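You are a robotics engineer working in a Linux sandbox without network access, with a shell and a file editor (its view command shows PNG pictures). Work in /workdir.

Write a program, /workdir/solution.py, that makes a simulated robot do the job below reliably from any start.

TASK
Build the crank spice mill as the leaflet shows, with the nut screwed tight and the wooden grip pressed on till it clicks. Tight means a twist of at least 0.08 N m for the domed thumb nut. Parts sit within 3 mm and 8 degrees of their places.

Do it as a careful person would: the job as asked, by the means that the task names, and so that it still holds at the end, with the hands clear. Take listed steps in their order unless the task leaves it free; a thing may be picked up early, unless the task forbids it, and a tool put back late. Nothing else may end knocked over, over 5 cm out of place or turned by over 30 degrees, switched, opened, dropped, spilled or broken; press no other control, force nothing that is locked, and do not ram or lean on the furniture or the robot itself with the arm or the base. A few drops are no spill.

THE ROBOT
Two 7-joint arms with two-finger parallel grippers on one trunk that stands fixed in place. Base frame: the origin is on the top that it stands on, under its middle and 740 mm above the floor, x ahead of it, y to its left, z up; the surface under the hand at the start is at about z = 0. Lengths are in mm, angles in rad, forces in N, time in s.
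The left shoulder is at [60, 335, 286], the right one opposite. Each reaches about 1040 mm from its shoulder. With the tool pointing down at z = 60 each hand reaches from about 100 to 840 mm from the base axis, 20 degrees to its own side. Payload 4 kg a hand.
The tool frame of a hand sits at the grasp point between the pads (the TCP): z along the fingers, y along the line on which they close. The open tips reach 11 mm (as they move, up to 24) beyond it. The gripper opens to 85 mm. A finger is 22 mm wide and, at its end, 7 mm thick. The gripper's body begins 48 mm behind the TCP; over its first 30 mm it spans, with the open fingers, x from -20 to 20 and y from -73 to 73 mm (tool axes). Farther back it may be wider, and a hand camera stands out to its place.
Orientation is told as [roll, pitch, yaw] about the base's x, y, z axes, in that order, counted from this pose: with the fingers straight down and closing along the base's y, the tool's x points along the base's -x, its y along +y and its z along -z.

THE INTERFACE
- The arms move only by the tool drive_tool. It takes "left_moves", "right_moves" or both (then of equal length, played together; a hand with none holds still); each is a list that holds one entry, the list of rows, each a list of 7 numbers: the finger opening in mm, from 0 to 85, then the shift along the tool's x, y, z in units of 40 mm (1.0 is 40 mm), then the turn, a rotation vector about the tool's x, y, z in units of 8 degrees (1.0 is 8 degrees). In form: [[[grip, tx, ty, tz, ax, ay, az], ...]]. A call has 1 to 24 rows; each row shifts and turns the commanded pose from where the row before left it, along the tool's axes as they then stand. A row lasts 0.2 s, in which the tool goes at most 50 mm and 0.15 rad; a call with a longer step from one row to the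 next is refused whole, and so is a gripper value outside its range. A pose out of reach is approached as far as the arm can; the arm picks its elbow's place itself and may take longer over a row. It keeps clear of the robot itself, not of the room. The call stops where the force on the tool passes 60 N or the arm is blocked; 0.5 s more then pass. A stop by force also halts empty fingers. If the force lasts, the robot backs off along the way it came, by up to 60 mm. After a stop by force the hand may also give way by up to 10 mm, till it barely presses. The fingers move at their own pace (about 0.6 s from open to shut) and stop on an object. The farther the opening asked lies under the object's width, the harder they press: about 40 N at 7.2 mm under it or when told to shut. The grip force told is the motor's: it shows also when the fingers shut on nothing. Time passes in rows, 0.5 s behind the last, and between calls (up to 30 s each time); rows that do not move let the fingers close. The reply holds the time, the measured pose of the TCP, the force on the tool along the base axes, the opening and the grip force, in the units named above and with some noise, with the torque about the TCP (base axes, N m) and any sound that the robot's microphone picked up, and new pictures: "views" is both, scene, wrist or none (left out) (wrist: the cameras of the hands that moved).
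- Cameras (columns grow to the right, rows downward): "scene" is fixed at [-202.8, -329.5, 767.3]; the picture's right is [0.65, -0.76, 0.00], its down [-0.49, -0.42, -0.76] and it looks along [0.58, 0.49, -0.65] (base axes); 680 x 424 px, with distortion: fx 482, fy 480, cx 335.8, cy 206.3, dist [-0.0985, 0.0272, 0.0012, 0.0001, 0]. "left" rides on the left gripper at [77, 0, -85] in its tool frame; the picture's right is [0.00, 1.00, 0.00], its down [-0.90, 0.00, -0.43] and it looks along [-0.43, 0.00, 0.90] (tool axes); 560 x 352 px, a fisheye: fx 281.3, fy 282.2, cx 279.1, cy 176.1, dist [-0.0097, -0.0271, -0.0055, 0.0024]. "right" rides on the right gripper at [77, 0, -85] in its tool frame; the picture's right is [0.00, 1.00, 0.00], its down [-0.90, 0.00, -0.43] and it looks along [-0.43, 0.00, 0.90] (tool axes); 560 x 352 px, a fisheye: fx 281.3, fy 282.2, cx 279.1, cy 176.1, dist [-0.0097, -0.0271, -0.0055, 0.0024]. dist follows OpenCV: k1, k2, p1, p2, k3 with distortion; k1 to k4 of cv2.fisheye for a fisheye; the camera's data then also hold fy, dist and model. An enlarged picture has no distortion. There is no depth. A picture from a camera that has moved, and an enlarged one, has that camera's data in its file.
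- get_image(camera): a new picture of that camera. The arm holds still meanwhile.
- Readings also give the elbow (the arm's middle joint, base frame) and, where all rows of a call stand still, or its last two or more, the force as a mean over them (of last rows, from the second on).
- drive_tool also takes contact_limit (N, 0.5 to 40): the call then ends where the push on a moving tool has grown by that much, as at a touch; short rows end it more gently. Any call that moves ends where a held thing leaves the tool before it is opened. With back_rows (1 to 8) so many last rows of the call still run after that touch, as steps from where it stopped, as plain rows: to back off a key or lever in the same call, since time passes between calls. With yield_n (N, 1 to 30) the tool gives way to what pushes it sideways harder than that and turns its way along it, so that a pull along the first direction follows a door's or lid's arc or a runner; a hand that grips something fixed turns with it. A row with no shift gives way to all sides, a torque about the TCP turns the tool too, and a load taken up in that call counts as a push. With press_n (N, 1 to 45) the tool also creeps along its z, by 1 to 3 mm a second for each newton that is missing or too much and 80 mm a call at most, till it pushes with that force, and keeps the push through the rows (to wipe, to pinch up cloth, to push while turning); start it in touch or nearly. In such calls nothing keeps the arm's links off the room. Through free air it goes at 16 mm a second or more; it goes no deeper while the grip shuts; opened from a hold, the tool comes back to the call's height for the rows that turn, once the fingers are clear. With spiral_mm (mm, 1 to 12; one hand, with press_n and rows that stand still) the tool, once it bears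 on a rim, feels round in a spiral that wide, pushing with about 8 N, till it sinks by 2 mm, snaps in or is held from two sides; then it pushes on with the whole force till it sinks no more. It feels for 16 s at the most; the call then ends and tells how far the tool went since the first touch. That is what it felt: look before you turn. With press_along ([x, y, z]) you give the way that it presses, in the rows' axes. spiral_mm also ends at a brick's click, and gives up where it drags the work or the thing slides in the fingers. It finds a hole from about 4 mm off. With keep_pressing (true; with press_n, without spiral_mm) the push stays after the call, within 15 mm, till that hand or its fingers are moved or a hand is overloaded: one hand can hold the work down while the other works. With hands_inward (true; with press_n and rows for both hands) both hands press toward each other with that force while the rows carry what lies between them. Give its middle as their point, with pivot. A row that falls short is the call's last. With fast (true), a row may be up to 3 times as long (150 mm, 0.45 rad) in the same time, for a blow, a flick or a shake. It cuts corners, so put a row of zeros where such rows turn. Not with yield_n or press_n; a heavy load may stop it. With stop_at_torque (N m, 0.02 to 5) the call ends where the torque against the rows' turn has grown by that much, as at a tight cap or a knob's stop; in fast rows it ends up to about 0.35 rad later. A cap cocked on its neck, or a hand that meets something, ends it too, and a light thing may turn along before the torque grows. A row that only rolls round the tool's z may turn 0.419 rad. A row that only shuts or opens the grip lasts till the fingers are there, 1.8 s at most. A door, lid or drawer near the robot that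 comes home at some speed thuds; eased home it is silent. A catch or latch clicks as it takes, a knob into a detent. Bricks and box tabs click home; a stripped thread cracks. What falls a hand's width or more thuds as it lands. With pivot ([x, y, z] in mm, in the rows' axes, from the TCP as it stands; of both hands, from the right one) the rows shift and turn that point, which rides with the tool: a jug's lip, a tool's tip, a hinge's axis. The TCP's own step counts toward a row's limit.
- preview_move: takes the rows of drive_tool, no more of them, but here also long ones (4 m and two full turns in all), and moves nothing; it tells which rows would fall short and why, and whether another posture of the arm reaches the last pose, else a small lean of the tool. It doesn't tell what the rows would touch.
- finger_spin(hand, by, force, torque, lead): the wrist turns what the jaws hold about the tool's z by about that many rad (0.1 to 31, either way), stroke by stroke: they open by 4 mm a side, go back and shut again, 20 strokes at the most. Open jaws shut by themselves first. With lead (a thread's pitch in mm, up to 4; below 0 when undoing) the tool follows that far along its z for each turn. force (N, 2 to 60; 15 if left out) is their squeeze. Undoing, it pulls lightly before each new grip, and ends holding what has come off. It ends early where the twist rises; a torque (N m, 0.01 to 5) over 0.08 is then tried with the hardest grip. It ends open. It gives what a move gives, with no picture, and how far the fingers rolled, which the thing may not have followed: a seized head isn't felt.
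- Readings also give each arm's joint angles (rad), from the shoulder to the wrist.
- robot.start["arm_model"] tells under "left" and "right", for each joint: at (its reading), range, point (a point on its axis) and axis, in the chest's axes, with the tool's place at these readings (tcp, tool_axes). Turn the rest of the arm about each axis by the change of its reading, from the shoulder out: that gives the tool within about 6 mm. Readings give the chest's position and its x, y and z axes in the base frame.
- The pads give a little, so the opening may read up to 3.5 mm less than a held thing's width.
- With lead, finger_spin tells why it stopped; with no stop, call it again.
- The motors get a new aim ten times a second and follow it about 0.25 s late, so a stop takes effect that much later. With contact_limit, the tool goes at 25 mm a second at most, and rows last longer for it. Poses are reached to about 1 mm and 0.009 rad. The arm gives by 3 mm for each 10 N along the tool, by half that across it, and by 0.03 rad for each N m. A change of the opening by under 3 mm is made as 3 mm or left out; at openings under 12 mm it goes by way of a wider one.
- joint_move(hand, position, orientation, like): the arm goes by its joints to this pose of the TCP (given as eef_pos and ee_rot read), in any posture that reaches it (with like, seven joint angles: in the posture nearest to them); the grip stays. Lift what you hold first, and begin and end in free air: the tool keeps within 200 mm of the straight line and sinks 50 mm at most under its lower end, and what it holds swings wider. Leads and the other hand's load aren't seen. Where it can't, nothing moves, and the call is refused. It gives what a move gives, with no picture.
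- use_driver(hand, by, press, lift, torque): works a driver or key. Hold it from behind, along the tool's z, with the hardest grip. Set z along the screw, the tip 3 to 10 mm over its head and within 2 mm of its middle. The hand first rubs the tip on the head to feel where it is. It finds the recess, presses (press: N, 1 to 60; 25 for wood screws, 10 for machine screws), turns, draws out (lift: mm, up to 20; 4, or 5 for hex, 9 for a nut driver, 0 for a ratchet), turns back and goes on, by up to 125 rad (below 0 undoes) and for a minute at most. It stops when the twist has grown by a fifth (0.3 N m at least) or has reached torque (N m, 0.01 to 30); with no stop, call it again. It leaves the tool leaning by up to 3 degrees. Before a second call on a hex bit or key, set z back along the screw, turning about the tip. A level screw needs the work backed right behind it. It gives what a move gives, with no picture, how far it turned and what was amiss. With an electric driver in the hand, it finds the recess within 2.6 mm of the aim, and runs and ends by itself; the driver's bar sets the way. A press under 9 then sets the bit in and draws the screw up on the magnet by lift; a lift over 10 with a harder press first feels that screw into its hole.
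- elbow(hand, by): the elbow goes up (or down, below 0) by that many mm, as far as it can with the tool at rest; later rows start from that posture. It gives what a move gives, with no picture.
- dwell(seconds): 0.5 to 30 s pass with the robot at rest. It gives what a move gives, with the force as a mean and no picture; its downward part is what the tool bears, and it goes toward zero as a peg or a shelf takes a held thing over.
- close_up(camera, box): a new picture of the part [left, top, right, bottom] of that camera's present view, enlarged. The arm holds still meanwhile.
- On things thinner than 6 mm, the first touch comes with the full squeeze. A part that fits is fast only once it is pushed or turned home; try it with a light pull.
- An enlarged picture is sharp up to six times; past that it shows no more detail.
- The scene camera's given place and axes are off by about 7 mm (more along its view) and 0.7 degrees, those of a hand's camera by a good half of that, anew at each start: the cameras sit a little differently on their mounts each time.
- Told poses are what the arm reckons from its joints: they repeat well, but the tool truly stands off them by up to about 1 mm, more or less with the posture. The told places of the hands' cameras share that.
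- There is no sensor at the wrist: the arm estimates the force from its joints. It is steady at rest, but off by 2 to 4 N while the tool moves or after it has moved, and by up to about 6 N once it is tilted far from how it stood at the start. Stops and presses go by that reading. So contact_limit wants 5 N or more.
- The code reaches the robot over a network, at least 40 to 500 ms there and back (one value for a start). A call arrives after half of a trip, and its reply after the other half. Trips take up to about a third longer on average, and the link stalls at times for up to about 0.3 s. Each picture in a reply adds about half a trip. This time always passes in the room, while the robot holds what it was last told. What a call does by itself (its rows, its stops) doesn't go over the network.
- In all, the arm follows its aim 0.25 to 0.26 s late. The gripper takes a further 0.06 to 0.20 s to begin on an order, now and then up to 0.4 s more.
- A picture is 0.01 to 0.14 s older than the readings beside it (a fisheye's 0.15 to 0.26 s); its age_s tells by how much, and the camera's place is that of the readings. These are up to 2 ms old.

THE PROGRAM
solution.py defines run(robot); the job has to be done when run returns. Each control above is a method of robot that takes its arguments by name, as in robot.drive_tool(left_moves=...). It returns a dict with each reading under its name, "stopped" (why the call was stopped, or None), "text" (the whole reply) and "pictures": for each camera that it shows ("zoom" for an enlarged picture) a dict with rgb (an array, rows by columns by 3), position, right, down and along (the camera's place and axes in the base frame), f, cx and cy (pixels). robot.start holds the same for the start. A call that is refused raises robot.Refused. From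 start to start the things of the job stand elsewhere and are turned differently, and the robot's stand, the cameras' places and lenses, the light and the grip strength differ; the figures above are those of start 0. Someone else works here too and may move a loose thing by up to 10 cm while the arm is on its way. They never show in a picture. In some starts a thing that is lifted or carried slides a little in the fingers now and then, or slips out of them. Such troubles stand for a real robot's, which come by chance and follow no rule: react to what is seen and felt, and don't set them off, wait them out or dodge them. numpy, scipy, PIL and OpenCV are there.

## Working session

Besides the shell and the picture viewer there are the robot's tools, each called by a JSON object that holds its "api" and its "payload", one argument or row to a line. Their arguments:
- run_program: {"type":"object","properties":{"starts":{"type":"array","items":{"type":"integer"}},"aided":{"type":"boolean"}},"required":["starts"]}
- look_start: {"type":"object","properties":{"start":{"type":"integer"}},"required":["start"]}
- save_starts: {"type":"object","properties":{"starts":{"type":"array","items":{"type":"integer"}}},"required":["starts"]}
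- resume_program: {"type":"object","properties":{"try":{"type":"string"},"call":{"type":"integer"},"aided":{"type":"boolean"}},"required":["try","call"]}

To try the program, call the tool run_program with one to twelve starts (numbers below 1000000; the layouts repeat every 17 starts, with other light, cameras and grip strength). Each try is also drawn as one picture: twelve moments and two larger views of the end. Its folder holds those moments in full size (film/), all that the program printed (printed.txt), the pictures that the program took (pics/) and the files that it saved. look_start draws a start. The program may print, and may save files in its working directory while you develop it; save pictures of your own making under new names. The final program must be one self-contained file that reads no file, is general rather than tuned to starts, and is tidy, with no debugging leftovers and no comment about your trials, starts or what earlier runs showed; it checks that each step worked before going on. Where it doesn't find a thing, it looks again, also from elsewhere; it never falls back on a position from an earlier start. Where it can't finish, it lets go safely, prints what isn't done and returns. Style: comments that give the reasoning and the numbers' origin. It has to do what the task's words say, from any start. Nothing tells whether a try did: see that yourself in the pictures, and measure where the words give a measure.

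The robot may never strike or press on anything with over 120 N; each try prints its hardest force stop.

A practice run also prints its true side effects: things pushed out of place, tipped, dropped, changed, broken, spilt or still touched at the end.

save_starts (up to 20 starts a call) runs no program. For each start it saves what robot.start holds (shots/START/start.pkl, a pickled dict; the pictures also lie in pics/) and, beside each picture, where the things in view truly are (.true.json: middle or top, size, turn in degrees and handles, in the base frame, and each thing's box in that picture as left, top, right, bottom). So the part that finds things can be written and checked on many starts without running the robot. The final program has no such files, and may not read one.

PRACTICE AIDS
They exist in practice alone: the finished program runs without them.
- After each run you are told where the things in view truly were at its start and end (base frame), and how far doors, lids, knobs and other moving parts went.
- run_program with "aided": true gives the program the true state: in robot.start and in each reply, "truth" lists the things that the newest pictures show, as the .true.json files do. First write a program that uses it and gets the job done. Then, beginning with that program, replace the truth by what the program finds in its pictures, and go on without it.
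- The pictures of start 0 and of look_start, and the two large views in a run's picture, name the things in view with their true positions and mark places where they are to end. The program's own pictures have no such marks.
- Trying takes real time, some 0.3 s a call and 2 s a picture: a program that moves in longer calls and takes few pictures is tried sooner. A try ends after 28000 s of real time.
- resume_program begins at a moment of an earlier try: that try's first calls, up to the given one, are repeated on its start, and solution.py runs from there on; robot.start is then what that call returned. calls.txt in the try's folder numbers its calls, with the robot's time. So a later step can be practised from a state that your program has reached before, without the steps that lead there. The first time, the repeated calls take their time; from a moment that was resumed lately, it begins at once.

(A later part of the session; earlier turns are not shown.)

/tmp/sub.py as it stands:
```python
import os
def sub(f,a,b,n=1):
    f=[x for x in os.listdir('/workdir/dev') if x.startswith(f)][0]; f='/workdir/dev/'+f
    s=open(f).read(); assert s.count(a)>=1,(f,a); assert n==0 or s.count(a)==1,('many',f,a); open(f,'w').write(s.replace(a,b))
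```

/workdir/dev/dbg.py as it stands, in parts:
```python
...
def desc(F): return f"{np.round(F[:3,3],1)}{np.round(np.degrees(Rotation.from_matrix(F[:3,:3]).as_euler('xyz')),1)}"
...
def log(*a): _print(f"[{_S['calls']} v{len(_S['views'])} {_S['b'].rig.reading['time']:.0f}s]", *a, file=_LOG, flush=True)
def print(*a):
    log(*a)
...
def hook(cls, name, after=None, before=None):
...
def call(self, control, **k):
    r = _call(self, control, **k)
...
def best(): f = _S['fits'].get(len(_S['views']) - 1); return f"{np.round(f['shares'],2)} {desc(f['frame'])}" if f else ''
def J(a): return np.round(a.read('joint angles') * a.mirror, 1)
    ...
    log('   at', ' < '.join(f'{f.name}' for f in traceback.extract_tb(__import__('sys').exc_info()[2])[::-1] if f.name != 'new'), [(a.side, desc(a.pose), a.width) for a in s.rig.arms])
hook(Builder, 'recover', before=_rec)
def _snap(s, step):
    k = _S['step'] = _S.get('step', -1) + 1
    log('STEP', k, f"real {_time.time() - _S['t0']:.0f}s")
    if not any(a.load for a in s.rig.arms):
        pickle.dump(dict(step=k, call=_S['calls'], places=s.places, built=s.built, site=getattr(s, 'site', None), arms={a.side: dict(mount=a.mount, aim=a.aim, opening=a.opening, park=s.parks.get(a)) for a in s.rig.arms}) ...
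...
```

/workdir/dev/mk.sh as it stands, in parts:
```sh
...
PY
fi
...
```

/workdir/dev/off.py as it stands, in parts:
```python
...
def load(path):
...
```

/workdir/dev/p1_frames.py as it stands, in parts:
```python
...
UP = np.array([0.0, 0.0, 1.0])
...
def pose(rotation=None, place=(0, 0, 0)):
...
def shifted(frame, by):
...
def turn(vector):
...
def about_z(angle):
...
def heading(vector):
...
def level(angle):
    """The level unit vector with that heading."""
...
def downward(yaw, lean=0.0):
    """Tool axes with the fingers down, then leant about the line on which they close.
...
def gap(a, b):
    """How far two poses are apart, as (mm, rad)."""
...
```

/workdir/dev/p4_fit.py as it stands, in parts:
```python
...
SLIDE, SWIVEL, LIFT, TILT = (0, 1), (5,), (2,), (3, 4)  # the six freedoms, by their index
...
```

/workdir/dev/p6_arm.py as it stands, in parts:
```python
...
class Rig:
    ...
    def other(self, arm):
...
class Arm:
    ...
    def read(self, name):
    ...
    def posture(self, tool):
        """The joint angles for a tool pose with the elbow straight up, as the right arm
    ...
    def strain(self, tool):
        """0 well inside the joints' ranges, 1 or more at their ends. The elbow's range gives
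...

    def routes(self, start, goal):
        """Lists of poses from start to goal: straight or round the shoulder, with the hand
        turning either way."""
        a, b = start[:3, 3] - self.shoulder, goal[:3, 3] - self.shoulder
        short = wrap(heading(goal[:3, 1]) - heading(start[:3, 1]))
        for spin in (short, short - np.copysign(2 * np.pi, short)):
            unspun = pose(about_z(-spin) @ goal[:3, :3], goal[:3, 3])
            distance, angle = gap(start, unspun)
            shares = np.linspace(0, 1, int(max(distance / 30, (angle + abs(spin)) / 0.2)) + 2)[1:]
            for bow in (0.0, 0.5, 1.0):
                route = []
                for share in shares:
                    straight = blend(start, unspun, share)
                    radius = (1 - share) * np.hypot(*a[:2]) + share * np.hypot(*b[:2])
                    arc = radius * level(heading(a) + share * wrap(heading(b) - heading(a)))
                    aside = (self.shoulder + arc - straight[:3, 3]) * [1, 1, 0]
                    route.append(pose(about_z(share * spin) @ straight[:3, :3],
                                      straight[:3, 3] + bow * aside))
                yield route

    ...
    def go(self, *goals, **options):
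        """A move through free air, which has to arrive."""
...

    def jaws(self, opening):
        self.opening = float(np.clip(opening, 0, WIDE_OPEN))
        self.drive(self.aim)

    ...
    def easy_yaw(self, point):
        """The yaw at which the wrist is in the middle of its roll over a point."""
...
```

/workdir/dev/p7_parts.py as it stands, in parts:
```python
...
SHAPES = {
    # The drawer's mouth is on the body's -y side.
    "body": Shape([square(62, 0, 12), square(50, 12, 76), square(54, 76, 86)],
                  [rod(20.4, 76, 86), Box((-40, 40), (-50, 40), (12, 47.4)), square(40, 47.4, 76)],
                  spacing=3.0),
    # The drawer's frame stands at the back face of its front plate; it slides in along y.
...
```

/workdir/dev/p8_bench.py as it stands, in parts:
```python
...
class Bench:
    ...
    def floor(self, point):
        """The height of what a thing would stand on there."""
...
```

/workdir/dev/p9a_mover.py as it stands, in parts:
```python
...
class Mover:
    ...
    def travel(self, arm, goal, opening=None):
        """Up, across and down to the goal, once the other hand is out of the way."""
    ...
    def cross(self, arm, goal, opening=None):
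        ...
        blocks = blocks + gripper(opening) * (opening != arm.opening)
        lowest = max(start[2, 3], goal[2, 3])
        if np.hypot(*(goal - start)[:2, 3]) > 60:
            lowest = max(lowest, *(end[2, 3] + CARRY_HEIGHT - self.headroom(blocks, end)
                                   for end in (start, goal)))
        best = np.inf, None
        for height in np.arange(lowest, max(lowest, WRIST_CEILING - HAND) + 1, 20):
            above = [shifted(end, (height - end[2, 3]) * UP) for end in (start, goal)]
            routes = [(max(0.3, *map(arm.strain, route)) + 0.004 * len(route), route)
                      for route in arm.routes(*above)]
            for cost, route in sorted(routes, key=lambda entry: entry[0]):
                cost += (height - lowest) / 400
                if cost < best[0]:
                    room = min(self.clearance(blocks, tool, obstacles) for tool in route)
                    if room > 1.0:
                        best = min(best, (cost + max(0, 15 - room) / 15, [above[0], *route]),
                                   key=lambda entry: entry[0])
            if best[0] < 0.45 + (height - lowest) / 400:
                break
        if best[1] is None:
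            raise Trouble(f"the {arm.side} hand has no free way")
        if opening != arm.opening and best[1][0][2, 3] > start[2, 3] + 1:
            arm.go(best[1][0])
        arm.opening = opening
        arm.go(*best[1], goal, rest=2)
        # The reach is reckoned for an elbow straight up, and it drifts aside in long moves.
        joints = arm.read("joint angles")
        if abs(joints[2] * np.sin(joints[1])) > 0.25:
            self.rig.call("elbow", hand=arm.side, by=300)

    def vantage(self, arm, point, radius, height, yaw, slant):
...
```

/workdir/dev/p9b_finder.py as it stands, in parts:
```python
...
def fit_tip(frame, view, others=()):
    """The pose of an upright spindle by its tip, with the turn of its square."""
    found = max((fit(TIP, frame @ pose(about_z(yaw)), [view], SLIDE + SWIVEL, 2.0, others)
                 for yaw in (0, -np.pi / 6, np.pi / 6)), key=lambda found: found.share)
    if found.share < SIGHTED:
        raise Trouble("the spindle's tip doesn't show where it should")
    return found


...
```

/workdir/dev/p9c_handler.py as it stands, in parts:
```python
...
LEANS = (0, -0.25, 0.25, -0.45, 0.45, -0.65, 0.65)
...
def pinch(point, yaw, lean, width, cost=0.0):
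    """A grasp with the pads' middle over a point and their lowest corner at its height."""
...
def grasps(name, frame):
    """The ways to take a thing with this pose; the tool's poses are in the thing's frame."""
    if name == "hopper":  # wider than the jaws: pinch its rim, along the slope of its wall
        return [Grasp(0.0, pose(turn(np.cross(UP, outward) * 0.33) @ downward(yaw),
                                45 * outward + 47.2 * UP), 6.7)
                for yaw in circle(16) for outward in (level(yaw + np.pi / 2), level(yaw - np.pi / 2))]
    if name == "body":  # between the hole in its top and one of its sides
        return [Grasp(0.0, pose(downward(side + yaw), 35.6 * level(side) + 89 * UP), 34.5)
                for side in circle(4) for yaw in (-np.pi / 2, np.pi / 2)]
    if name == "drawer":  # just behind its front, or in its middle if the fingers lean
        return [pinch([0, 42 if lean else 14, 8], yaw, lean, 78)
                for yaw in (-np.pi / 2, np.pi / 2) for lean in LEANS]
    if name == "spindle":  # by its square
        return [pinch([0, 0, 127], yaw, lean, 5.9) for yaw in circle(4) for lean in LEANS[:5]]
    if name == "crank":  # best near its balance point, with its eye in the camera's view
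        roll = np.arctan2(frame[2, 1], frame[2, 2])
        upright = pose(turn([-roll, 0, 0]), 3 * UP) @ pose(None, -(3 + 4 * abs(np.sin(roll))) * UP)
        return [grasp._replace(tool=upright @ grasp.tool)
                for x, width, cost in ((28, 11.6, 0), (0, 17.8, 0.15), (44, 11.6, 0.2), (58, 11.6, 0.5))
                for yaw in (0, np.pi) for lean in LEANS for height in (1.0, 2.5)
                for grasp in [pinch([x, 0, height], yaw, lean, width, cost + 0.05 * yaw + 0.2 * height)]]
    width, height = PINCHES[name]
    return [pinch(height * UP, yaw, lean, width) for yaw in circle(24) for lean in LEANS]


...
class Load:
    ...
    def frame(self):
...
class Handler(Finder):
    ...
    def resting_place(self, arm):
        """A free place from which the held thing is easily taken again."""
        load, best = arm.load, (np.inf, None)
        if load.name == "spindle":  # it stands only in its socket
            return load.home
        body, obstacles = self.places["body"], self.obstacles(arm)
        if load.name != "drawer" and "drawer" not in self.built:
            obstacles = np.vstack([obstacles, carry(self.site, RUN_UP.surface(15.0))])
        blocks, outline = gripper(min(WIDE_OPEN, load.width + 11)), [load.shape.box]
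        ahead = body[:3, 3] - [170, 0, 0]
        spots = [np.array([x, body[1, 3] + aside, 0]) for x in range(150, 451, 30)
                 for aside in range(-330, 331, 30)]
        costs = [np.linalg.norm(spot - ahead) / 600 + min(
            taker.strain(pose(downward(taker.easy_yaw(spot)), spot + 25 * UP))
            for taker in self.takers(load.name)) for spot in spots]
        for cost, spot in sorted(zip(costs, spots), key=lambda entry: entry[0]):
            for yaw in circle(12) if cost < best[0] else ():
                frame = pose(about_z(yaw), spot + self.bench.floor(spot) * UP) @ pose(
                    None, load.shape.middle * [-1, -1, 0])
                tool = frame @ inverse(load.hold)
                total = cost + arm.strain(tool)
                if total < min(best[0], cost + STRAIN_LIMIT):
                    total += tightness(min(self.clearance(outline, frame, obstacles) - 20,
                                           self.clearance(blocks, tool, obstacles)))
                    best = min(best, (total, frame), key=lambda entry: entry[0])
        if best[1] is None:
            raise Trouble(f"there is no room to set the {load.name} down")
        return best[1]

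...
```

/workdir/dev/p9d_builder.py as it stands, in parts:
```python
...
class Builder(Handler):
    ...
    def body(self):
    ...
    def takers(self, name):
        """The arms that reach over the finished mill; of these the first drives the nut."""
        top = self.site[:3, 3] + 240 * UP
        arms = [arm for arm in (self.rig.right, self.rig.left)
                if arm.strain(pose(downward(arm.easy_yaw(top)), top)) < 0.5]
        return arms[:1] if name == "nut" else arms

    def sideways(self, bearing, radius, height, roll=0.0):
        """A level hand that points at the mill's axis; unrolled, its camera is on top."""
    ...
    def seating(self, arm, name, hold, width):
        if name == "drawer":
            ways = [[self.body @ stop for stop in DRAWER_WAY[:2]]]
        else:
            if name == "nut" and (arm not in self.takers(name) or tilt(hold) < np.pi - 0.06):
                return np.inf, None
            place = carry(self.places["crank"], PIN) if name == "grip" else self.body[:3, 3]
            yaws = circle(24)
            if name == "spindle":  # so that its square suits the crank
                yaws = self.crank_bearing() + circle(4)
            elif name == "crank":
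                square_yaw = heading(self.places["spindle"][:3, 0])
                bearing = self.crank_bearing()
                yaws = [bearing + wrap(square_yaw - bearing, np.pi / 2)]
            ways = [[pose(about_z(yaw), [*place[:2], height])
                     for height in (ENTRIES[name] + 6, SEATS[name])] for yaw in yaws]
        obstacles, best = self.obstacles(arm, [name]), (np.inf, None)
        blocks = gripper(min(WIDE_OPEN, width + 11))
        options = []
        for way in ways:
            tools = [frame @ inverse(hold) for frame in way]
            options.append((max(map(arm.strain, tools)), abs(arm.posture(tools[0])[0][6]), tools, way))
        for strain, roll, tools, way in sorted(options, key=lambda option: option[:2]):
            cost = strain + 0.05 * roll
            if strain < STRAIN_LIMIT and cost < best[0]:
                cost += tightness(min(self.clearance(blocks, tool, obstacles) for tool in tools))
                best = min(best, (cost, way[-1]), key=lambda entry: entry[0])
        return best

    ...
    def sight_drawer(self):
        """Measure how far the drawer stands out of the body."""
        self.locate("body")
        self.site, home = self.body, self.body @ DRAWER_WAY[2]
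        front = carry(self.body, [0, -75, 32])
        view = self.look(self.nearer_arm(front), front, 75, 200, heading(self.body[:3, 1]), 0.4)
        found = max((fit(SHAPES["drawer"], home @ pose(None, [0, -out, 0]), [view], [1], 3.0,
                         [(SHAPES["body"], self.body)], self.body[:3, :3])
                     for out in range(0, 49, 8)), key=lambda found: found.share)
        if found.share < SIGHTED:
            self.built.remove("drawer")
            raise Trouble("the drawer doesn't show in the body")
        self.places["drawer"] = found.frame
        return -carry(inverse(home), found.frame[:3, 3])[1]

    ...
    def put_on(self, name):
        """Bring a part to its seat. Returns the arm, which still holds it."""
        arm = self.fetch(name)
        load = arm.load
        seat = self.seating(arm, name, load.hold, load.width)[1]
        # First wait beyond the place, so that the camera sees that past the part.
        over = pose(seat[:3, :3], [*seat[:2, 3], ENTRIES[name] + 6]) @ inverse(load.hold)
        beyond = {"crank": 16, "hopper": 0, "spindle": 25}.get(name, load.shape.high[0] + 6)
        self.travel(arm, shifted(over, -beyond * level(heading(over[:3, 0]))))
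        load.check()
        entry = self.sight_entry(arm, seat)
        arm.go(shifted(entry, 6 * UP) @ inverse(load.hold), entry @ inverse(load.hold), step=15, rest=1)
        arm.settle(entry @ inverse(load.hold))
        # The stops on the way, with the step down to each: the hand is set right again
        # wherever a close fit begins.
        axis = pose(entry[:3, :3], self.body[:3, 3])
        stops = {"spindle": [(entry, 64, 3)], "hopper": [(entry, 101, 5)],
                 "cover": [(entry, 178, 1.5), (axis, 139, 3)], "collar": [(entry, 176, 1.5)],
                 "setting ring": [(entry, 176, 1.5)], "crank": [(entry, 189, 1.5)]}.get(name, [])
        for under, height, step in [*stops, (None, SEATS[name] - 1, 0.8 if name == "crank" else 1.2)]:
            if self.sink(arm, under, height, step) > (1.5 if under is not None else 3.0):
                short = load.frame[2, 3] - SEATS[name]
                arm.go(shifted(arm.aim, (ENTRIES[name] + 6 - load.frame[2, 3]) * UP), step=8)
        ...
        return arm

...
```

```bash
cd /workdir; cut -c1-220 runs/024_start0/log.txt | head -120
```

```text
[57 v0 212s] done: look over the bench
[57 v0 212s] done: stand the body ready
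[57 v0 212s] STEP 2 real 87s
[62 v2 224s] inspect left drawer True [0.54 0.59] [235.8 398.8   4. ][  0.    0.  -94.2]
[62 v2 224s] grasp drawer left cost 0.25 [278.3 395.7  27.8][180.   14.3  -4.2] open 85.0 strain 0.13
[71 v4 237s] held drawer w 78.1 [0.58] [236.1 399.1   4.9][ -0.3   0.2 -94.3] J [ 0.1  0.6 -0.1  2.3 -0.   0.5 -0.3]
[74 v5 244s] check drawer 0.56 
[76 v5 248s] lower True [240.7 202.6   0.6][  0.1  -0.  180. ] F [-2.9 -2.4  1.9]
[76 v5 248s] release drawer [240.7 202.6   0.6][  0.1  -0.  180. ]
[84 v7 270s] inspect right drawer True [0.78 0.61] [240.7 202.7   0. ][   0.     0.  -179.8]
[84 v7 270s] grasp drawer right cost 0.0 [240.8 188.7  21.5][-180.     0.    90.2] open 85.0 strain 0.0
[99 v9 289s] held drawer w 78.1 [0.59] [240.5 202.6  -0.8][   0.9    0.1 -179.7] J [ 1.1  0.9 -0.2  1.5  0.2  0.8  0.2]
[103 v10 298s] check drawer 0.65 SLID [0.1 0.3 0.1][ 0.8 -0.1 -0.1]
[111 v10 311s] lower False [326.6 171.7  12.5][  0.4  -0.  -89.7] F [-1.4 -1.4  0.5]
[111 v10 311s] release drawer [326.6 171.7  12.5][  0.4  -0.  -89.7]
[119 v12 331s] inspect left body True [0.61 0.66] [419.2 172.2   0. ][  0.    0.  -89.6]
[122 v13 339s] drawer 49.18347965144375 [0.35] [320.  171.5  12. ][  0.    0.  -89.6]
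[141 v15 386s] inspect left body True [0.59 0.66] [420.8 172.    0. ][  0.    0.  -89.6]
[145 v16 395s] drawer -0.6128326999534011 [0.55] [371.4 171.7  12. ][  0.    0.  -89.6]
[145 v16 395s] done: slide the drawer in
[145 v16 395s] STEP 3 real 295s
[151 v18 417s] inspect left ring burr True [0.76 0.61] [274.  537.8   4. ][0. 0. 0.]
[151 v18 417s] grasp ring burr left cost 0.0 [274.  537.8  44.8][180.   0.  45.] open 67 strain 0.13
[159 v20 437s] held ring burr w 52.2 [0.68] [274.1 537.3   4.4][-0.2  0.3  0.2] J [ 0.7  0.5 -0.1  2.3  0.1  0.3 -0.1]
[162 v21 444s] check ring burr 0.73 
[163 v22 444s] entry [0.6] [421.2 171.6   0. ][  0.    0.  -89.7]
[170 v22 456s] lower False [421.3 171.8  68.2][ -0.1   0.1 -74.7] F [ 1.6 -2.8  2.1]
[170 v22 456s] release ring burr [421.3 171.8  68.2][ -0.1   0.1 -74.7]
[172 v22 460s] done: put the ring burr on
[172 v22 460s] STEP 4 real 389s
[180 v25 473s] inspect left spindle True [0.64] [445.7 384.    5. ][ 0.   0.  -0.1]
[180 v25 473s] grasp spindle left cost 0.0 [445.7 384.  155.6][180.    0.   89.9] open 20.9 strain 0.0
[192 v27 488s] held spindle w 5.9 [0.56] [445.3 383.6   5.3][-0.2  0.1 -0.1] J [ 0.   0.4 -0.2  1.9  0.1  0.8  1.4]
[195 v28 495s] check spindle 0.47 SLID [0.1 0.2 0.7][-0.2 -0.1 -0.1]
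[196 v29 495s] entry [0.46] [420.6 171.8   0. ][  0.    0.  -89.8]
[203 v29 506s] lower False [421.  171.6  64.2][ -0.1   0.  -72.6] F [ 0.4 -3.3  0.8]
[209 v29 515s] lower True [421.  172.3  52.6][  0.    0.  -72.6] F [-0.6 -2.2  2.6]
[210 v29 516s] lower False [421.  172.1  52.6][ -0.1   0.  -72.6] F [-1.  -2.   6.5]
[210 v29 516s] release spindle [421.  172.1  52.6][ -0.1   0.  -72.6]
[212 v29 520s] done: put the spindle on
[212 v29 520s] STEP 5 real 479s
[216 v31 530s] inspect left hopper True [0.53 0.59] [382.9 488.8   4. ][0. 0. 0.]
[216 v31 530s] grasp hopper left cost 0.0 [382.9 443.8  51.2][-161.1    0.     0. ] open 21.7 strain 0.0
[228 v33 548s] held hopper w 6.7 [0.69] [382.6 488.7   4.7][ 0.4  0.3 -0. ] J [-0.3  0.6 -0.5  2.3 -0.2  0.3  0.1]
[231 v34 554s] check hopper 0.63 
[232 v35 554s] entry [0.54] [421.1 172.3   0. ][  0.    0.  -89.5]
[239 v35 567s] lower False [420.3 171.9 101.1][ -0.5   0.2 -59.8] F [-1.1 -3.4  0.6]
[245 v35 576s] lower True [420.7 171.9  86.2][  0.1   0.2 -60.2] F [-2.6 -3.3  1.5]
[246 v35 578s] lower False [420.8 171.9  86.2][  0.2   0.2 -60.2] F [-3.1 -2.8  3.9]
[246 v35 578s] release hopper [420.8 171.9  86.2][  0.2   0.2 -60.2]
[248 v35 581s] done: put the hopper on
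[248 v35 581s] STEP 6 real 569s
[253 v37 591s] inspect left cover True [0.78 0.67] [260.6   6.4   4. ][0. 0. 0.]
[253 v37 591s] grasp cover left cost 0.0 [260.6   6.4  42.9][180.   0.  30.] open 39 strain 0.0
[264 v39 605s] held cover w 24.1 [0.71] [260.9   6.2   4.2][0.1 0.1 0.1] J [-1.2  0.6 -0.2  2.1  0.2  0.5  1.3]
[268 v40 614s] check cover 0.71 
[269 v41 614s] entry [0.65] [420.8 171.8  51. ][  0.    0.  -69.8]
[274 v41 624s] lower False [420.7 171.3 178. ][ -0.   -0.2 -59.9] F [-2.4 -1.2  1.6]
[280 v41 633s] lower False [420.8 171.9 138.8][ -0.2  -0.4 -59.7] F [-1.  -4.1  1.6]
[286 v41 642s] lower True [421.3 171.7 130.1][ -0.3   0.  -60.2] F [-1.1 -0.3  3.9]
[287 v41 643s] lower False [421.6 171.8 129.8][  0.    0.  -60.2] F [-1.9 -0.6  6.4]
[287 v41 643s] release cover [421.6 171.8 129.8][  0.    0.  -60.2]
[289 v41 646s] done: put the cover on
[289 v41 646s] STEP 7 real 683s
[295 v43 673s] inspect left collar True [0.83 0.76] [366.7  25.    4. ][0. 0. 0.]
[295 v43 673s] grasp collar left cost 0.0 [366.7  25.   30.1][ 180.    0. -150.] open 33 strain 0.0
[303 v45 695s] held collar w 18.1 [0.75] [366.1  24.6   4.9][-0.3 -0.2  0.1] J [-0.7  0.7  0.1  1.9 -0.1  0.5 -1.8]
[307 v46 706s] check collar 0.81 
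[308 v47 706s] entry [0.74] [420.8 172.   51. ][  0.    0.  -73.9]
[315 v47 718s] lower False [421.  171.9 175.8][  0.1   0.1 134.9] F [-0.3 -2.9  4.2]
[321 v47 728s] lower True [420.  171.4 155.8][  0.3  -0.  134.8] F [-1.6 -2.5  4.4]
[322 v47 729s] lower False [420.1 171.4 155.8][  0.3  -0.  134.8] F [-2.2 -2.2  6.9]
[322 v47 729s] release collar [420.1 171.4 155.8][  0.3  -0.  134.8]
[324 v47 732s] done: put the collar on
[324 v47 732s] STEP 8 real 822s
[330 v49 743s] inspect left setting ring True [0.66 0.68] [363.7 -30.2   4. ][0. 0. 0.]
[330 v49 743s] grasp setting ring left cost 0.0 [363.7 -30.2  28.6][180.   0.  30.] open 50 strain 0.0
[336 v51 752s] held setting ring w 35.9 [0.72] [364.1 -30.3   4.9][ 0.4 -0.6 -0.2] J [-1.   0.8 -0.2  1.8  0.2  0.6  1.2]
[340 v52 760s] check setting ring 0.72 
[341 v53 760s] entry [0.69] [420.5 171.9  51. ][  0.    0.  -70.3]
[344 v53 768s] lower False [420.2 171.5 176.5][ -0.3  -0.  -59.9] F [-0.5 -1.6  1.6]
[350 v53 776s] lower False [420.6 171.9 167.9][  0.    0.  -60.3] F [-0.7 -2.   3.5]
[350 v53 776s] release setting ring [420.6 171.9 167.9][  0.    0.  -60.3]
[352 v53 779s] done: put the setting ring on
[352 v53 779s] STEP 9 real 899s
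[361 v56 801s] inspect right crank True [0.67 0.58 0.51] [471.4 -84.6  16.8][-19.   10.6 -68.1]
[361 v56 801s] grasp crank right cost 0.85 [ 481.5 -107.1   37.7][-180.    26.7  111.9] open 26.6 strain 0.0
[371 v58 819s] held crank w 13.3 [0.52] [472.5 -86.4  16.4][-18.6   9.9 -67.9] J [1.  0.9 0.4 1.6 0.2 0.8 1.1]
[374 v58 831s] trouble: the right hand fell 40 mm and 0.33 rad short (out of reach)
[374 v58 831s]    at arrived < go < cross < travel < put_on < stack < attempt [('left', '[400.6 657.7 250.9][180.    0.1  43.7]', 46.6), ('right', '[430.8 173.9 246.9][ 159.2   33.6 -101.3]', 13.3)]
[375 v58 832s] trouble: the right hand fell 40 mm and 0.33 rad short (out of reach)
[375 v58 832s]    at arrived < go < cross < travel < put_on < stack < attempt [('left', '[400.6 657.7 250.9][180.    0.1  43.7]', 46.6), ('right', '[430.8 174.  247.6][ 159.3   33.6 -101.2]', 13.3)]
[376 v58 833s] trouble: the right hand fell 40 mm and 0.33 rad short (out of reach)
[376 v58 833s]    at arrived < go < cross < travel < put_on < stack < attempt [('left', '[400.6 657.7 250.9][180.    0.1  43.7]', 46.6), ('right', '[430.7 174.  247.5][ 159.3   33.6 -101.2]', 13.3)]
[377 v58 834s] trouble: the right hand fell 40 mm and 0.33 rad short (out of reach)
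[377 v58 834s]    at arrived < go < cross < travel < put_on < stack < attempt [('left', '[400.6 657.7 250.9][180.    0.1  43.7]', 46.6), ('right', '[430.8 174.  247.6][ 159.3   33.6 -101.2]', 13.3)]
[378 v58 836s] trouble: the right hand fell 40 mm and 0.33 rad short (out of reach)
[378 v58 836s]    at arrived < go < cross < travel < put_on < stack < attempt [('left', '[400.6 657.7 250.9][180.    0.1  43.7]', 46.6), ('right', '[430.8 174.  247.5][ 159.3   33.6 -101.2]', 13.3)]
[378 v58 836s] STEP 10 real 960s
[379 v58 837s] trouble: the right hand fell 262 mm and 0.49 rad short (out of reach)
[379 v58 837s]    at arrived < go < cross < travel < set_down < <lambda> < attempt [('left', '[400.7 657.6 250.9][180.    0.1  43.7]', 46.6), ('right', '[421.6 173.  246.5][ 159.2   33.6 -100.2]', 13.3)]
[380 v58 838s] trouble: the right hand fell 255 mm and 0.46 rad short (out of reach)
[380 v58 838s]    at arrived < go < cross < travel < set_down < <lambda> < attempt [('left', '[400.6 657.7 250.9][180.    0.1  43.7]', 46.6), ('right', '[412.4 171.7 245.3][158.9  33.2 -98.9]', 13.3)]
[381 v58 840s] trouble: the right hand fell 249 mm and 0.44 rad short (out of reach)
[381 v58 840s]    at arrived < go < cross < travel < set_down < <lambda> < attempt [('left', '[400.6 657.7 250.9][180.    0.1  43.7]', 46.6), ('right', '[402.4 170.2 244.4][158.5  33.6 -97.7]', 13.3)]
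[382 v58 841s] trouble: the right hand fell 242 mm and 0.41 rad short (out of reach)
[382 v58 841s]    at arrived < go < cross < travel < set_down < <lambda> < attempt [('left', '[400.6 657.6 250.9][180.    0.1  43.7]', 46.6), ('right', '[393.3 169.3 242.9][158.   33.2 -96.4]', 13.3)]
[383 v58 842s] trouble: the right hand fell 235 mm and 0.39 rad short (out of reach)
[383 v58 842s]    at arrived < go < cross < travel < set_down < <lambda> < attempt [('left', '[400.7 657.6 250.9][180.    0.1  43.7]', 46.6), ('right', '[383.3 168.  241.7][158.   33.2 -94.9]', 13.3)]
[383 v58 842s] STEP 11 real 969s
[383 v58 842s] STEP 12 real 969s
[384 v58 843s] trouble: the right hand fell 468 mm and 1.72 rad short (out of reach)
[384 v58 843s]    at arrived < go < cross < park < <lambda> < attempt [('left', '[400.6 657.7 250.9][180.    0.1  43.7]', 46.6), ('right', '[383.3 165.1 248.5][157.6  32.8 -94.6]', 13.3)]
[385 v58 845s] trouble: the right hand fell 466 mm and 1.72 rad short (out of reach)
[385 v58 845s]    at arrived < go < cross < park < <lambda> < attempt [('left', '[400.6 657.7 250.9][180.    0.1  43.7]', 46.6), ('right', '[383.3 163.4 251.2][157.7  32.9 -94.6]', 13.3)]
[386 v58 846s] trouble: the right hand fell 465 mm and 1.72 rad short (out of reach)
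[386 v58 846s]    at arrived < go < cross < park < <lambda> < attempt [('left', '[400.6 657.7 250.9][180.    0.1  43.7]', 46.6), ('right', '[383.1 162.3 250.6][157.7  32.8 -94.6]', 13.3)]
[387 v58 847s] trouble: the right hand fell 464 mm and 1.72 rad short (out of reach)
[387 v58 847s]    at arrived < go < cross < park < <lambda> < attempt [('left', '[400.6 657.7 250.9][180.    0.1  43.7]', 46.6), ('right', '[383.1 160.7 249.4][157.8  32.7 -94.5]', 13.3)]
[388 v58 848s] trouble: the right hand fell 462 mm and 1.72 rad short (out of reach)
```

```bash
cd /workdir; sed -n '405,416p' runs/024_start0/calls.txt; python3 - <<'EOF'
import pickle,glob
print(pickle.load(open('/workdir/runs/024_start0/state9.pkl','rb'))['call'])
st=pickle.load(open('/workdir/shots/0/start.pkl','rb'))
for k,v in st['arm_model']['right'].items(): print(k,v)
EOF
grep -n " 779\.[0-9] s\| 778\.[0-9] s" runs/024_start0/calls.txt; OMP_NUM_THREADS=1 python3 dev/ov.py 024 4 400 12 15 53-57 41
```

```text
405 811.9 s drive_tool
406 813.0 s drive_tool
407 814.1 s drive_tool
408 816.4 s drive_tool
409 817.5 s drive_tool
410 818.8 s drive_tool
411 819.0 s close_up
412 820.7 s drive_tool
413 826.5 s drive_tool
414 830.8 s drive_tool
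415 831.9 s drive_tool
416 833.1 s drive_tool
352
at [0.82764, 0.38013, 0.00017, 1.31249, 0.00035, 1.44932, 2.31466]
range [[-3.05433, 3.05433], [-2.19911, 2.19911], [-3.05433, 3.05433], [0.03491, 2.53073], [-3.05433, 3.05433], [-2.04204, 2.04204], [-3.05433, 3.05433]]
point [[60.0, -330.0, -128.3], [64.0, -333.6, 0.0], [121.5, -280.5, 195.4], [169.6, -218.7, 390.8], [304.9, -62.1, 365.4], [375.9, 15.5, 352.6], [375.8, 15.5, 185.1]]
axis [[0.0, 0.0, 1.0], [-0.7363, 0.6766, 0.0], [-0.251, -0.2732, -0.9286], [-0.7363, 0.6767, 0.0], [-0.6717, -0.7308, 0.1215], [-0.7363, 0.6766, -0.0003], [0.0, 0.0004, 1.0]]
slides [False, False, False, False, False, False, False]
tcp [375.8, 15.5, 43.1]
tool_axes [[-1.0, -0.0006, 0.0], [-0.0006, 1.0, -0.0004], [0.0, -0.0004, -1.0]]
392:392 779.1 s drive_tool
```

View /tmp/a.png

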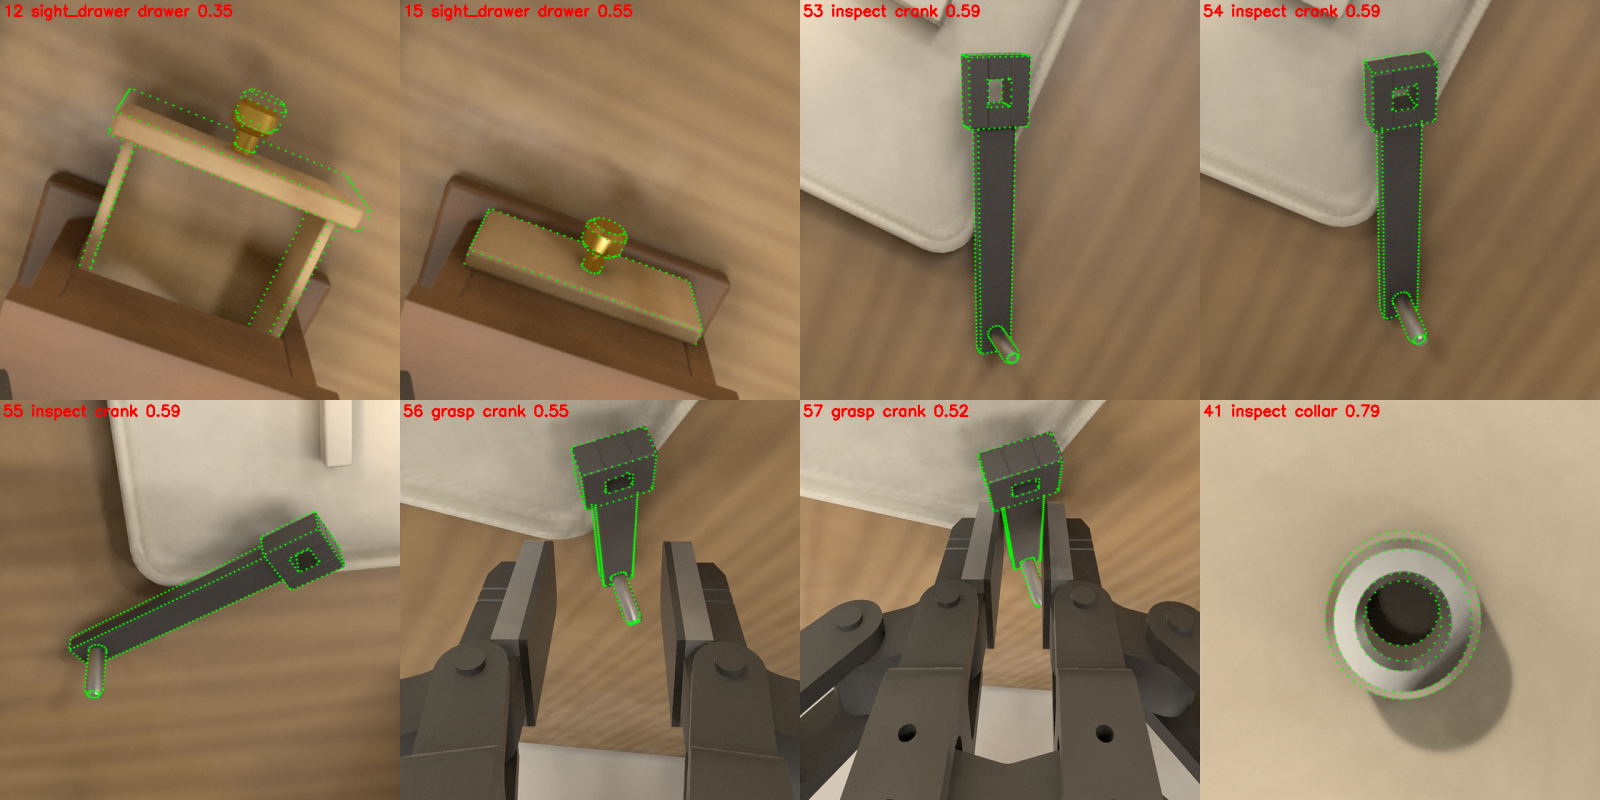

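```bash
cd /workdir/dev; python3 - <<'EOF'
exec(open('/tmp/sub.py').read())
sub('dbg','''hook(Builder, 'recover', before=_rec)''','''hook(Builder, 'recover', before=_rec)
def _arr(s, goal, stopped):
    d, a = gap(s.pose, goal)
    if stopped or d > 5 or a > .04: log('SHORT', s.side, J(s), 'model', np.round(s.posture(s.pose)[0], 1), 'goal', desc(goal), np.round(s.posture(goal)[0], 1), ' | '.join(l for l in s.rig.reading['text'].splitlines() if not l.startswith(('left_', 'right_', 'chest')))[:500])
hook(Arm, 'arrived', before=_arr)''')
sub('p6','''    def routes(self, start, goal):''','''    def route_strain(self, route):
        """The strain along a route. The roll is counted on from its reading, as the wrist
        can't pass from one end of its range to the other."""
        strains = list(map(self.strain, route))
        rolls = np.abs(np.unwrap([self.read("joint angles")[6] * self.mirror[6],
                                  *(self.posture(tool)[0][6] for tool in route)]))
        return max(0.3, *strains) + 0.3 * np.mean(strains) + 5 * max(0, rolls.max() - 3.15)

    def routes(self, start, goal):''')
sub('p6','''    def jaws(self, opening):''','''    def raise_elbow(self):
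        """The reach is reckoned for an elbow straight up, but it drifts aside in long moves."""
        joints = self.read("joint angles")
        if abs(joints[2] * np.sin(joints[1])) > 0.25:
            self.rig.call("elbow", hand=self.side, by=300)

    def jaws(self, opening):''')
sub('p9a','''(max(0.3, *map(arm.strain, route)) + 0.004 * len(route), route)''','''(arm.route_strain(route) + 0.004 * len(route), route)''')
sub('p9a','''        arm.go(*best[1], goal, rest=2)
        # The reach is reckoned for an elbow straight up, and it drifts aside in long moves.
        joints = arm.read("joint angles")
        if abs(joints[2] * np.sin(joints[1])) > 0.25:
            self.rig.call("elbow", hand=arm.side, by=300)
''','''        way = [*best[1], goal]
        for part in np.array_split(way, len(way) // 14 + 1):
            arm.go(*part, rest=1)
            arm.raise_elbow()
''')
sub('p9c','''        roll = np.arctan2(frame[2, 1], frame[2, 2])
        upright = pose(turn([-roll, 0, 0]), 3 * UP) @ pose(None, -(3 + 4 * abs(np.sin(roll))) * UP)
        return [grasp._replace(tool=upright @ grasp.tool)
                for x, width, cost in ((28, 11.6, 0), (0, 17.8, 0.15), (44, 11.6, 0.2), (58, 11.6, 0.5))
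                for yaw in (0, np.pi) for lean in LEANS for height in (1.0, 2.5)
                for grasp in [pinch([x, 0, height], yaw, lean, width, cost + 0.05 * yaw + 0.2 * height)]]
''','''        found = [pinch([x, 0, height], yaw, lean, width, cost + 0.05 * yaw + 0.2 * height)
                 for x, width, cost in ((28, 11.6, 0), (0, 17.8, 0.15), (44, 11.6, 0.2), (58, 11.6, 0.5))
                 for yaw in (0, np.pi) for lean in LEANS for height in (1.0, 2.5)]
        roll = np.arctan2(frame[2, 1], frame[2, 2])
        if abs(roll) > 0.08:  # where it lies askew, level jaws may be all that fits
            unroll = pose(turn([-roll, 0, 0]), 3 * UP) @ pose(None, -(3 + 4 * abs(np.sin(roll))) * UP)
            found += [grasp._replace(tool=unroll @ grasp.tool) for grasp in found]
        return found
''')
sub('p9c','''        ahead = body[:3, 3] - [170, 0, 0]
''','''        stance = pose(None, load.shape.middle * [-1, -1, 0])
        if load.name == "crank":  # with the jaws level; if it is askew in them, it then falls flat
            roll = -np.arctan(load.hold[1, 2] / load.hold[1, 1])
            stance = stance @ pose(turn([roll, 0, 0]), 8.9 * abs(np.sin(roll)) * UP)
        ahead = body[:3, 3] - [170, 0, 0]
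''')
sub('p9c','''spot + self.bench.floor(spot) * UP) @ pose(
                    None, load.shape.middle * [-1, -1, 0])
''','''spot + self.bench.floor(spot) * UP) @ stance
''')
sub('p9d','''        top = self.site[:3, 3] + 240 * UP
        arms = [arm for arm in (self.rig.right, self.rig.left)
                if arm.strain(pose(downward(arm.easy_yaw(top)), top)) < 0.5]
        return arms[:1] if name == "nut" else arms
''','''        arms = [arm for arm in (self.rig.right, self.rig.left)
                if np.hypot(*(self.site[:3, 3] - arm.shoulder)[:2]) < 565]
        arms = arms or [self.rig.left if self.site[1, 3] > 0 else self.rig.right]
        return arms[:1] if name == "nut" else arms
''')
sub('p9d','''        """The arms that reach over the finished mill; of these the first drives the nut."""''','''        """The arms that work at ease over the mill, which is up to 565 mm from the shoulder.
        Of these the first drives the nut; the small parts lie on the right."""''')
sub('p9d','''                return np.inf, None
''','''                return np.inf, None
            if name == "crank" and abs(hold[1, 2]) > 0.09:  # pinched by its corners
                return np.inf, None
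''')
sub('p9d','''[view], [1], 3.0,
                         [(SHAPES["body"], self.body)], self.body[:3, :3])
                     for out in range(0, 49, 8))''','''[view], SLIDE + SWIVEL,
                         3.0, [(SHAPES["body"], self.body)], self.body[:3, :3], (1, 20, 0, 0, 0, 0.02))
                     for out in range(0, 49, 6))''')
sub('p9d','''        self.travel(arm, shifted(over, -beyond * level(heading(over[:3, 0]))))
''','''        aside = [-beyond, 0, 0]
        if name == "crank" and load.hold[0, 0] > 0:  # its arm lies between its eye and the camera
            aside = [load.hold[0, 3] - 25, 20, 0]
        self.travel(arm, shifted(over, about_z(heading(over[:3, 0])) @ aside))
''')
EOF
sh mk.sh 024 9
```

```text
024_start0 call 352
```

{"api": "resume_program", "payload": {
  "try": "024_start0",
  "call": 392
}}

```text
start 0: the program ran to its end; ended at 992 s after 132 calls; force stops 0; side effects: none; picture: runs/025_start0/film.png
truly, at the start (base frame, mm): mill body middle [433.0, 171.0, 43.0], turned -81.0 degrees; grounds drawer middle [266.0, 397.0, 24.0], turned -94.0 degrees; ring burr middle [274.0, 537.0, 19.0], turned 164.0 degrees; burr spindle middle [445.0, 384.0, 78.0], turned -94.0 degrees; brass hopper middle [383.0, 489.0, 29.0], turned -94.0 degrees; hopper cover middle [260.0, 6.0, 17.0], turned -94.0 degrees; spacer collar middle [367.0, 25.0, 10.0], turned -94.0 degrees; setting ring middle [363.0, -30.0, 9.0], turned -94.0 degrees; crank arm middle [490.0, -120.0, 22.0], turned -68.0 degrees; domed thumb nut middle [360.0, -88.0, 14.0], turned -94.0 degrees; crank grip middle [226.0, -95.0, 21.0], turned -46.0 degrees; crank tray middle [338.0, -29.0, 7.0], turned -94.0 degrees; burr tray middle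 [349.0, 441.0, 8.0], turned -94.0 degrees; leaflet middle [624.0, 164.0, 133.0], turned -90.0 degrees
truly, at the end (base frame, mm): mill body middle [421.0, 172.0, 43.0], turned -90.0 degrees; grounds drawer middle [401.0, 172.0, 32.0], turned -90.0 degrees; burr spindle middle [421.0, 173.0, 125.0], turned -161.0 degrees; brass hopper middle [421.0, 172.0, 111.0], turned -154.0 degrees; hopper cover middle [421.0, 174.0, 143.0], turned -154.0 degrees; setting ring middle [421.0, 174.0, 173.0], turned -153.0 degrees; crank arm middle [298.0, -7.0, 16.0], turned -91.0 degrees; domed thumb nut middle [360.0, -88.0, 14.0], turned -94.0 degrees; crank grip middle [226.0, -95.0, 21.0], turned -46.0 degrees; burr tray middle [349.0, 441.0, 8.0], turned -94.0 degrees; crank tray middle [338.0, -29.0, 7.0], turned -94.0 degrees
trouble: the crank catches 2.3 mm over its seat
trouble: the crank catches 4.2 mm over its seat
trouble: the crank catches 6.1 mm over its seat
trouble: the crank catches 7.7 mm over its seat
trouble: the crank catches 7.4 mm over its seat
not done: put the crank on; screw the nut tight; press the grip on; point the crank
```

```bash
cd /workdir; cat > dev/lg.sh <<'EOF'
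# sh dev/lg.sh run [grep pattern] : the log of a run
d=$(ls -d /workdir/runs/${1}* | tail -1); echo $d; grep -E "${2:-.}" $d/log.txt | grep -v "done: " | sed -E 's/  +/ /g; s/\[ /[/g' | cut -c1-${3:-210}
EOF
sh dev/lg.sh 025 | head -90
```

```text
/workdir/runs/025_start0
[354 v0 779s] STEP 9 real 764s
[361 v3 793s] inspect left crank True [0.56 0.61 0.73] [471.8 -84.8 18.2][-21.2 11. -68.1]
[361 v3 793s] grasp crank right cost 0.65 [494.9 -116.1 36.7][-154.4 -34.7 100.8] open 26.6 strain 0.0
[380 v5 830s] held crank w 11.8 [0.72] [471.2 -84.7 17.7][-20.6 10. -67.6] J [0.2 1.1 0.2 1.2 -0.6 1.4 2.1]
[383 v6 836s] check crank 0.71 SLID [0.2 0. -1.3][-0. -1.1 -0. ]
[384 v7 836s] entry [0.64] [420.5 172.2 51. ][0. 0. -33.7]
[391 v7 847s] lower False [420.2 171.9 188.8][-0.1 0.1 -33.7] F [-1.7 -2.5 0.6]
[397 v7 857s] lower False [419.9 173.2 180.3][0.6 -0.2 -33.7] F [-0.7 -2.5 4.3]
[398 v7 859s] trouble: the crank catches 2.3 mm over its seat
[398 v7 859s] at put_on < stack < attempt [('left', '[400.8 657.5 250.9][179.9 0.1 43.8]', 84.7), ('right', '[448.3 154.2 231.8][-179.6 -27.4 146.3]', 11.8)]
[401 v8 861s] check crank 0.74 SLID [1.2 0.2 2.7][0.3 0.2 0.7]
[402 v9 861s] entry [0.59] [420.6 172.3 51. ][0. 0. -71.9]
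[409 v9 872s] lower True [420.3 172.1 192.6][0. -0.1 -71.8] F [0. -1.3 -0.9]
[410 v9 874s] lower False [420.2 172. 189.6][0.2 0. -71.8] F [1.5 -1.2 0.8]
[416 v9 883s] lower True [420.8 172.6 182.5][0.3 0.3 -71.9] F [-0.3 -0.8 -1.1]
[417 v9 885s] lower True [421.2 172.4 182.2][-0. 0.4 -71.7] F [0.4 -1.8 -1.3]
[418 v9 887s] trouble: the crank catches 4.2 mm over its seat
[418 v9 887s] at put_on < stack < attempt [('left', '[400.8 657.5 250.9][179.9 0.1 43.8]', 84.7), ('right', '[432. 140.9 232.3][-178.9 -28.2 107.1]', 11.8)]
[421 v10 889s] check crank 0.67 SLID [0.1 -0.1 2.1][0.2 0.9 0.2]
[422 v11 889s] entry [0.68] [420.8 172.5 51. ][0. 0. -81.1]
[425 v11 895s] lower True [420.5 172.5 195. ][-0. -0. -81.1] F [0.5 0.3 -0.8]
[426 v11 897s] lower False [420.8 172.7 189.9][-0. -0. -81.1] F [1. -2.4 0.7]
[432 v11 905s] lower True [421.3 173.2 184.6][-0.1 -0. -81. ] F [-0.2 -2.1 0.4]
[433 v11 908s] lower True [421.3 173.2 184.1][0.1 0.6 -81.2] F [2.7 -0.2 -1.2]
[434 v11 909s] trouble: the crank catches 6.1 mm over its seat
[434 v11 909s] at put_on < stack < attempt [('left', '[400.8 657.5 250.9][179.9 0.1 43.8]', 84.7), ('right', '[425.4 141.2 230.2][-178.7 -26.7 97.5]', 11.8)]
[437 v12 912s] check crank 0.65 SLID [0.2 0.1 2.3][0. 2. 0.]
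[438 v13 912s] entry [0.66] [420.2 173.2 51. ][0. 0. -94.8]
[445 v13 922s] lower True [420. 173.3 196.7][0.1 0. -95. ] F [1.6 0.1 -1.4]
[446 v13 924s] lower False [419.9 173.3 189. ][0.1 0. -95. ] F [2.2 -3.1 -0.8]
[452 v13 932s] lower True [420.1 173.8 186.4][0.1 0.1 -95. ] F [1.3 0.3 2. ]
[453 v13 935s] lower True [420.4 173.6 185.7][-0.1 0.4 -95. ] F [1.5 0.2 0.1]
[454 v13 937s] trouble: the crank catches 7.7 mm over its seat
[454 v13 937s] at put_on < stack < attempt [('left', '[400.8 657.5 250.9][179.9 0.1 43.8]', 84.7), ('right', '[417.1 142.1 229.5][-178.6 -24.5 83.6]', 11.8)]
[457 v14 939s] check crank 0.6 
[458 v15 939s] entry [0.67] [420.9 173.5 51. ][0. 0. -68.5]
[465 v15 950s] lower True [420.3 173.8 195.8][0.1 0.2 -68.3] F [0. 0.9 1.9]
[466 v15 952s] lower False [420. 173.4 190.2][0.1 0.2 -68.3] F [0.1 -0.7 -0.4]
[472 v15 961s] lower True [421.6 173.6 185.4][0.1 -0.1 -68.2] F [0.2 0. 1.5]
[473 v15 963s] lower True [421.7 173.4 185.4][0.3 0.2 -68.3] F [0.4 0. 0.9]
[474 v15 964s] trouble: the crank catches 7.4 mm over its seat
[474 v15 964s] at put_on < stack < attempt [('left', '[400.9 657.5 250.9][179.9 0.1 43.8]', 84.7), ('right', '[432.5 144. 229.7][-178.5 -24.8 110.3]', 11.8)]
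[475 v15 965s] STEP 10 real 1114s
[478 v16 978s] check crank 0.69 SLID [-0.7 0.4 2.4][0.3 4.4 -0.5]
[480 v16 982s] lower True [298.3 29.9 14.7][0.8 -0.4 -89.8] F [1.3 -1.9 -0.1]
[480 v16 982s] release crank [298.3 29.9 14.7][0.8 -0.4 -89.8]
[482 v16 985s] STEP 11 real 1147s
[482 v16 985s] STEP 12 real 1147s
```

```bash
cd /workdir; OMP_NUM_THREADS=1 python3 dev/ov.py 025 4 400 4-9 11 15
```

```text
(no output)
```

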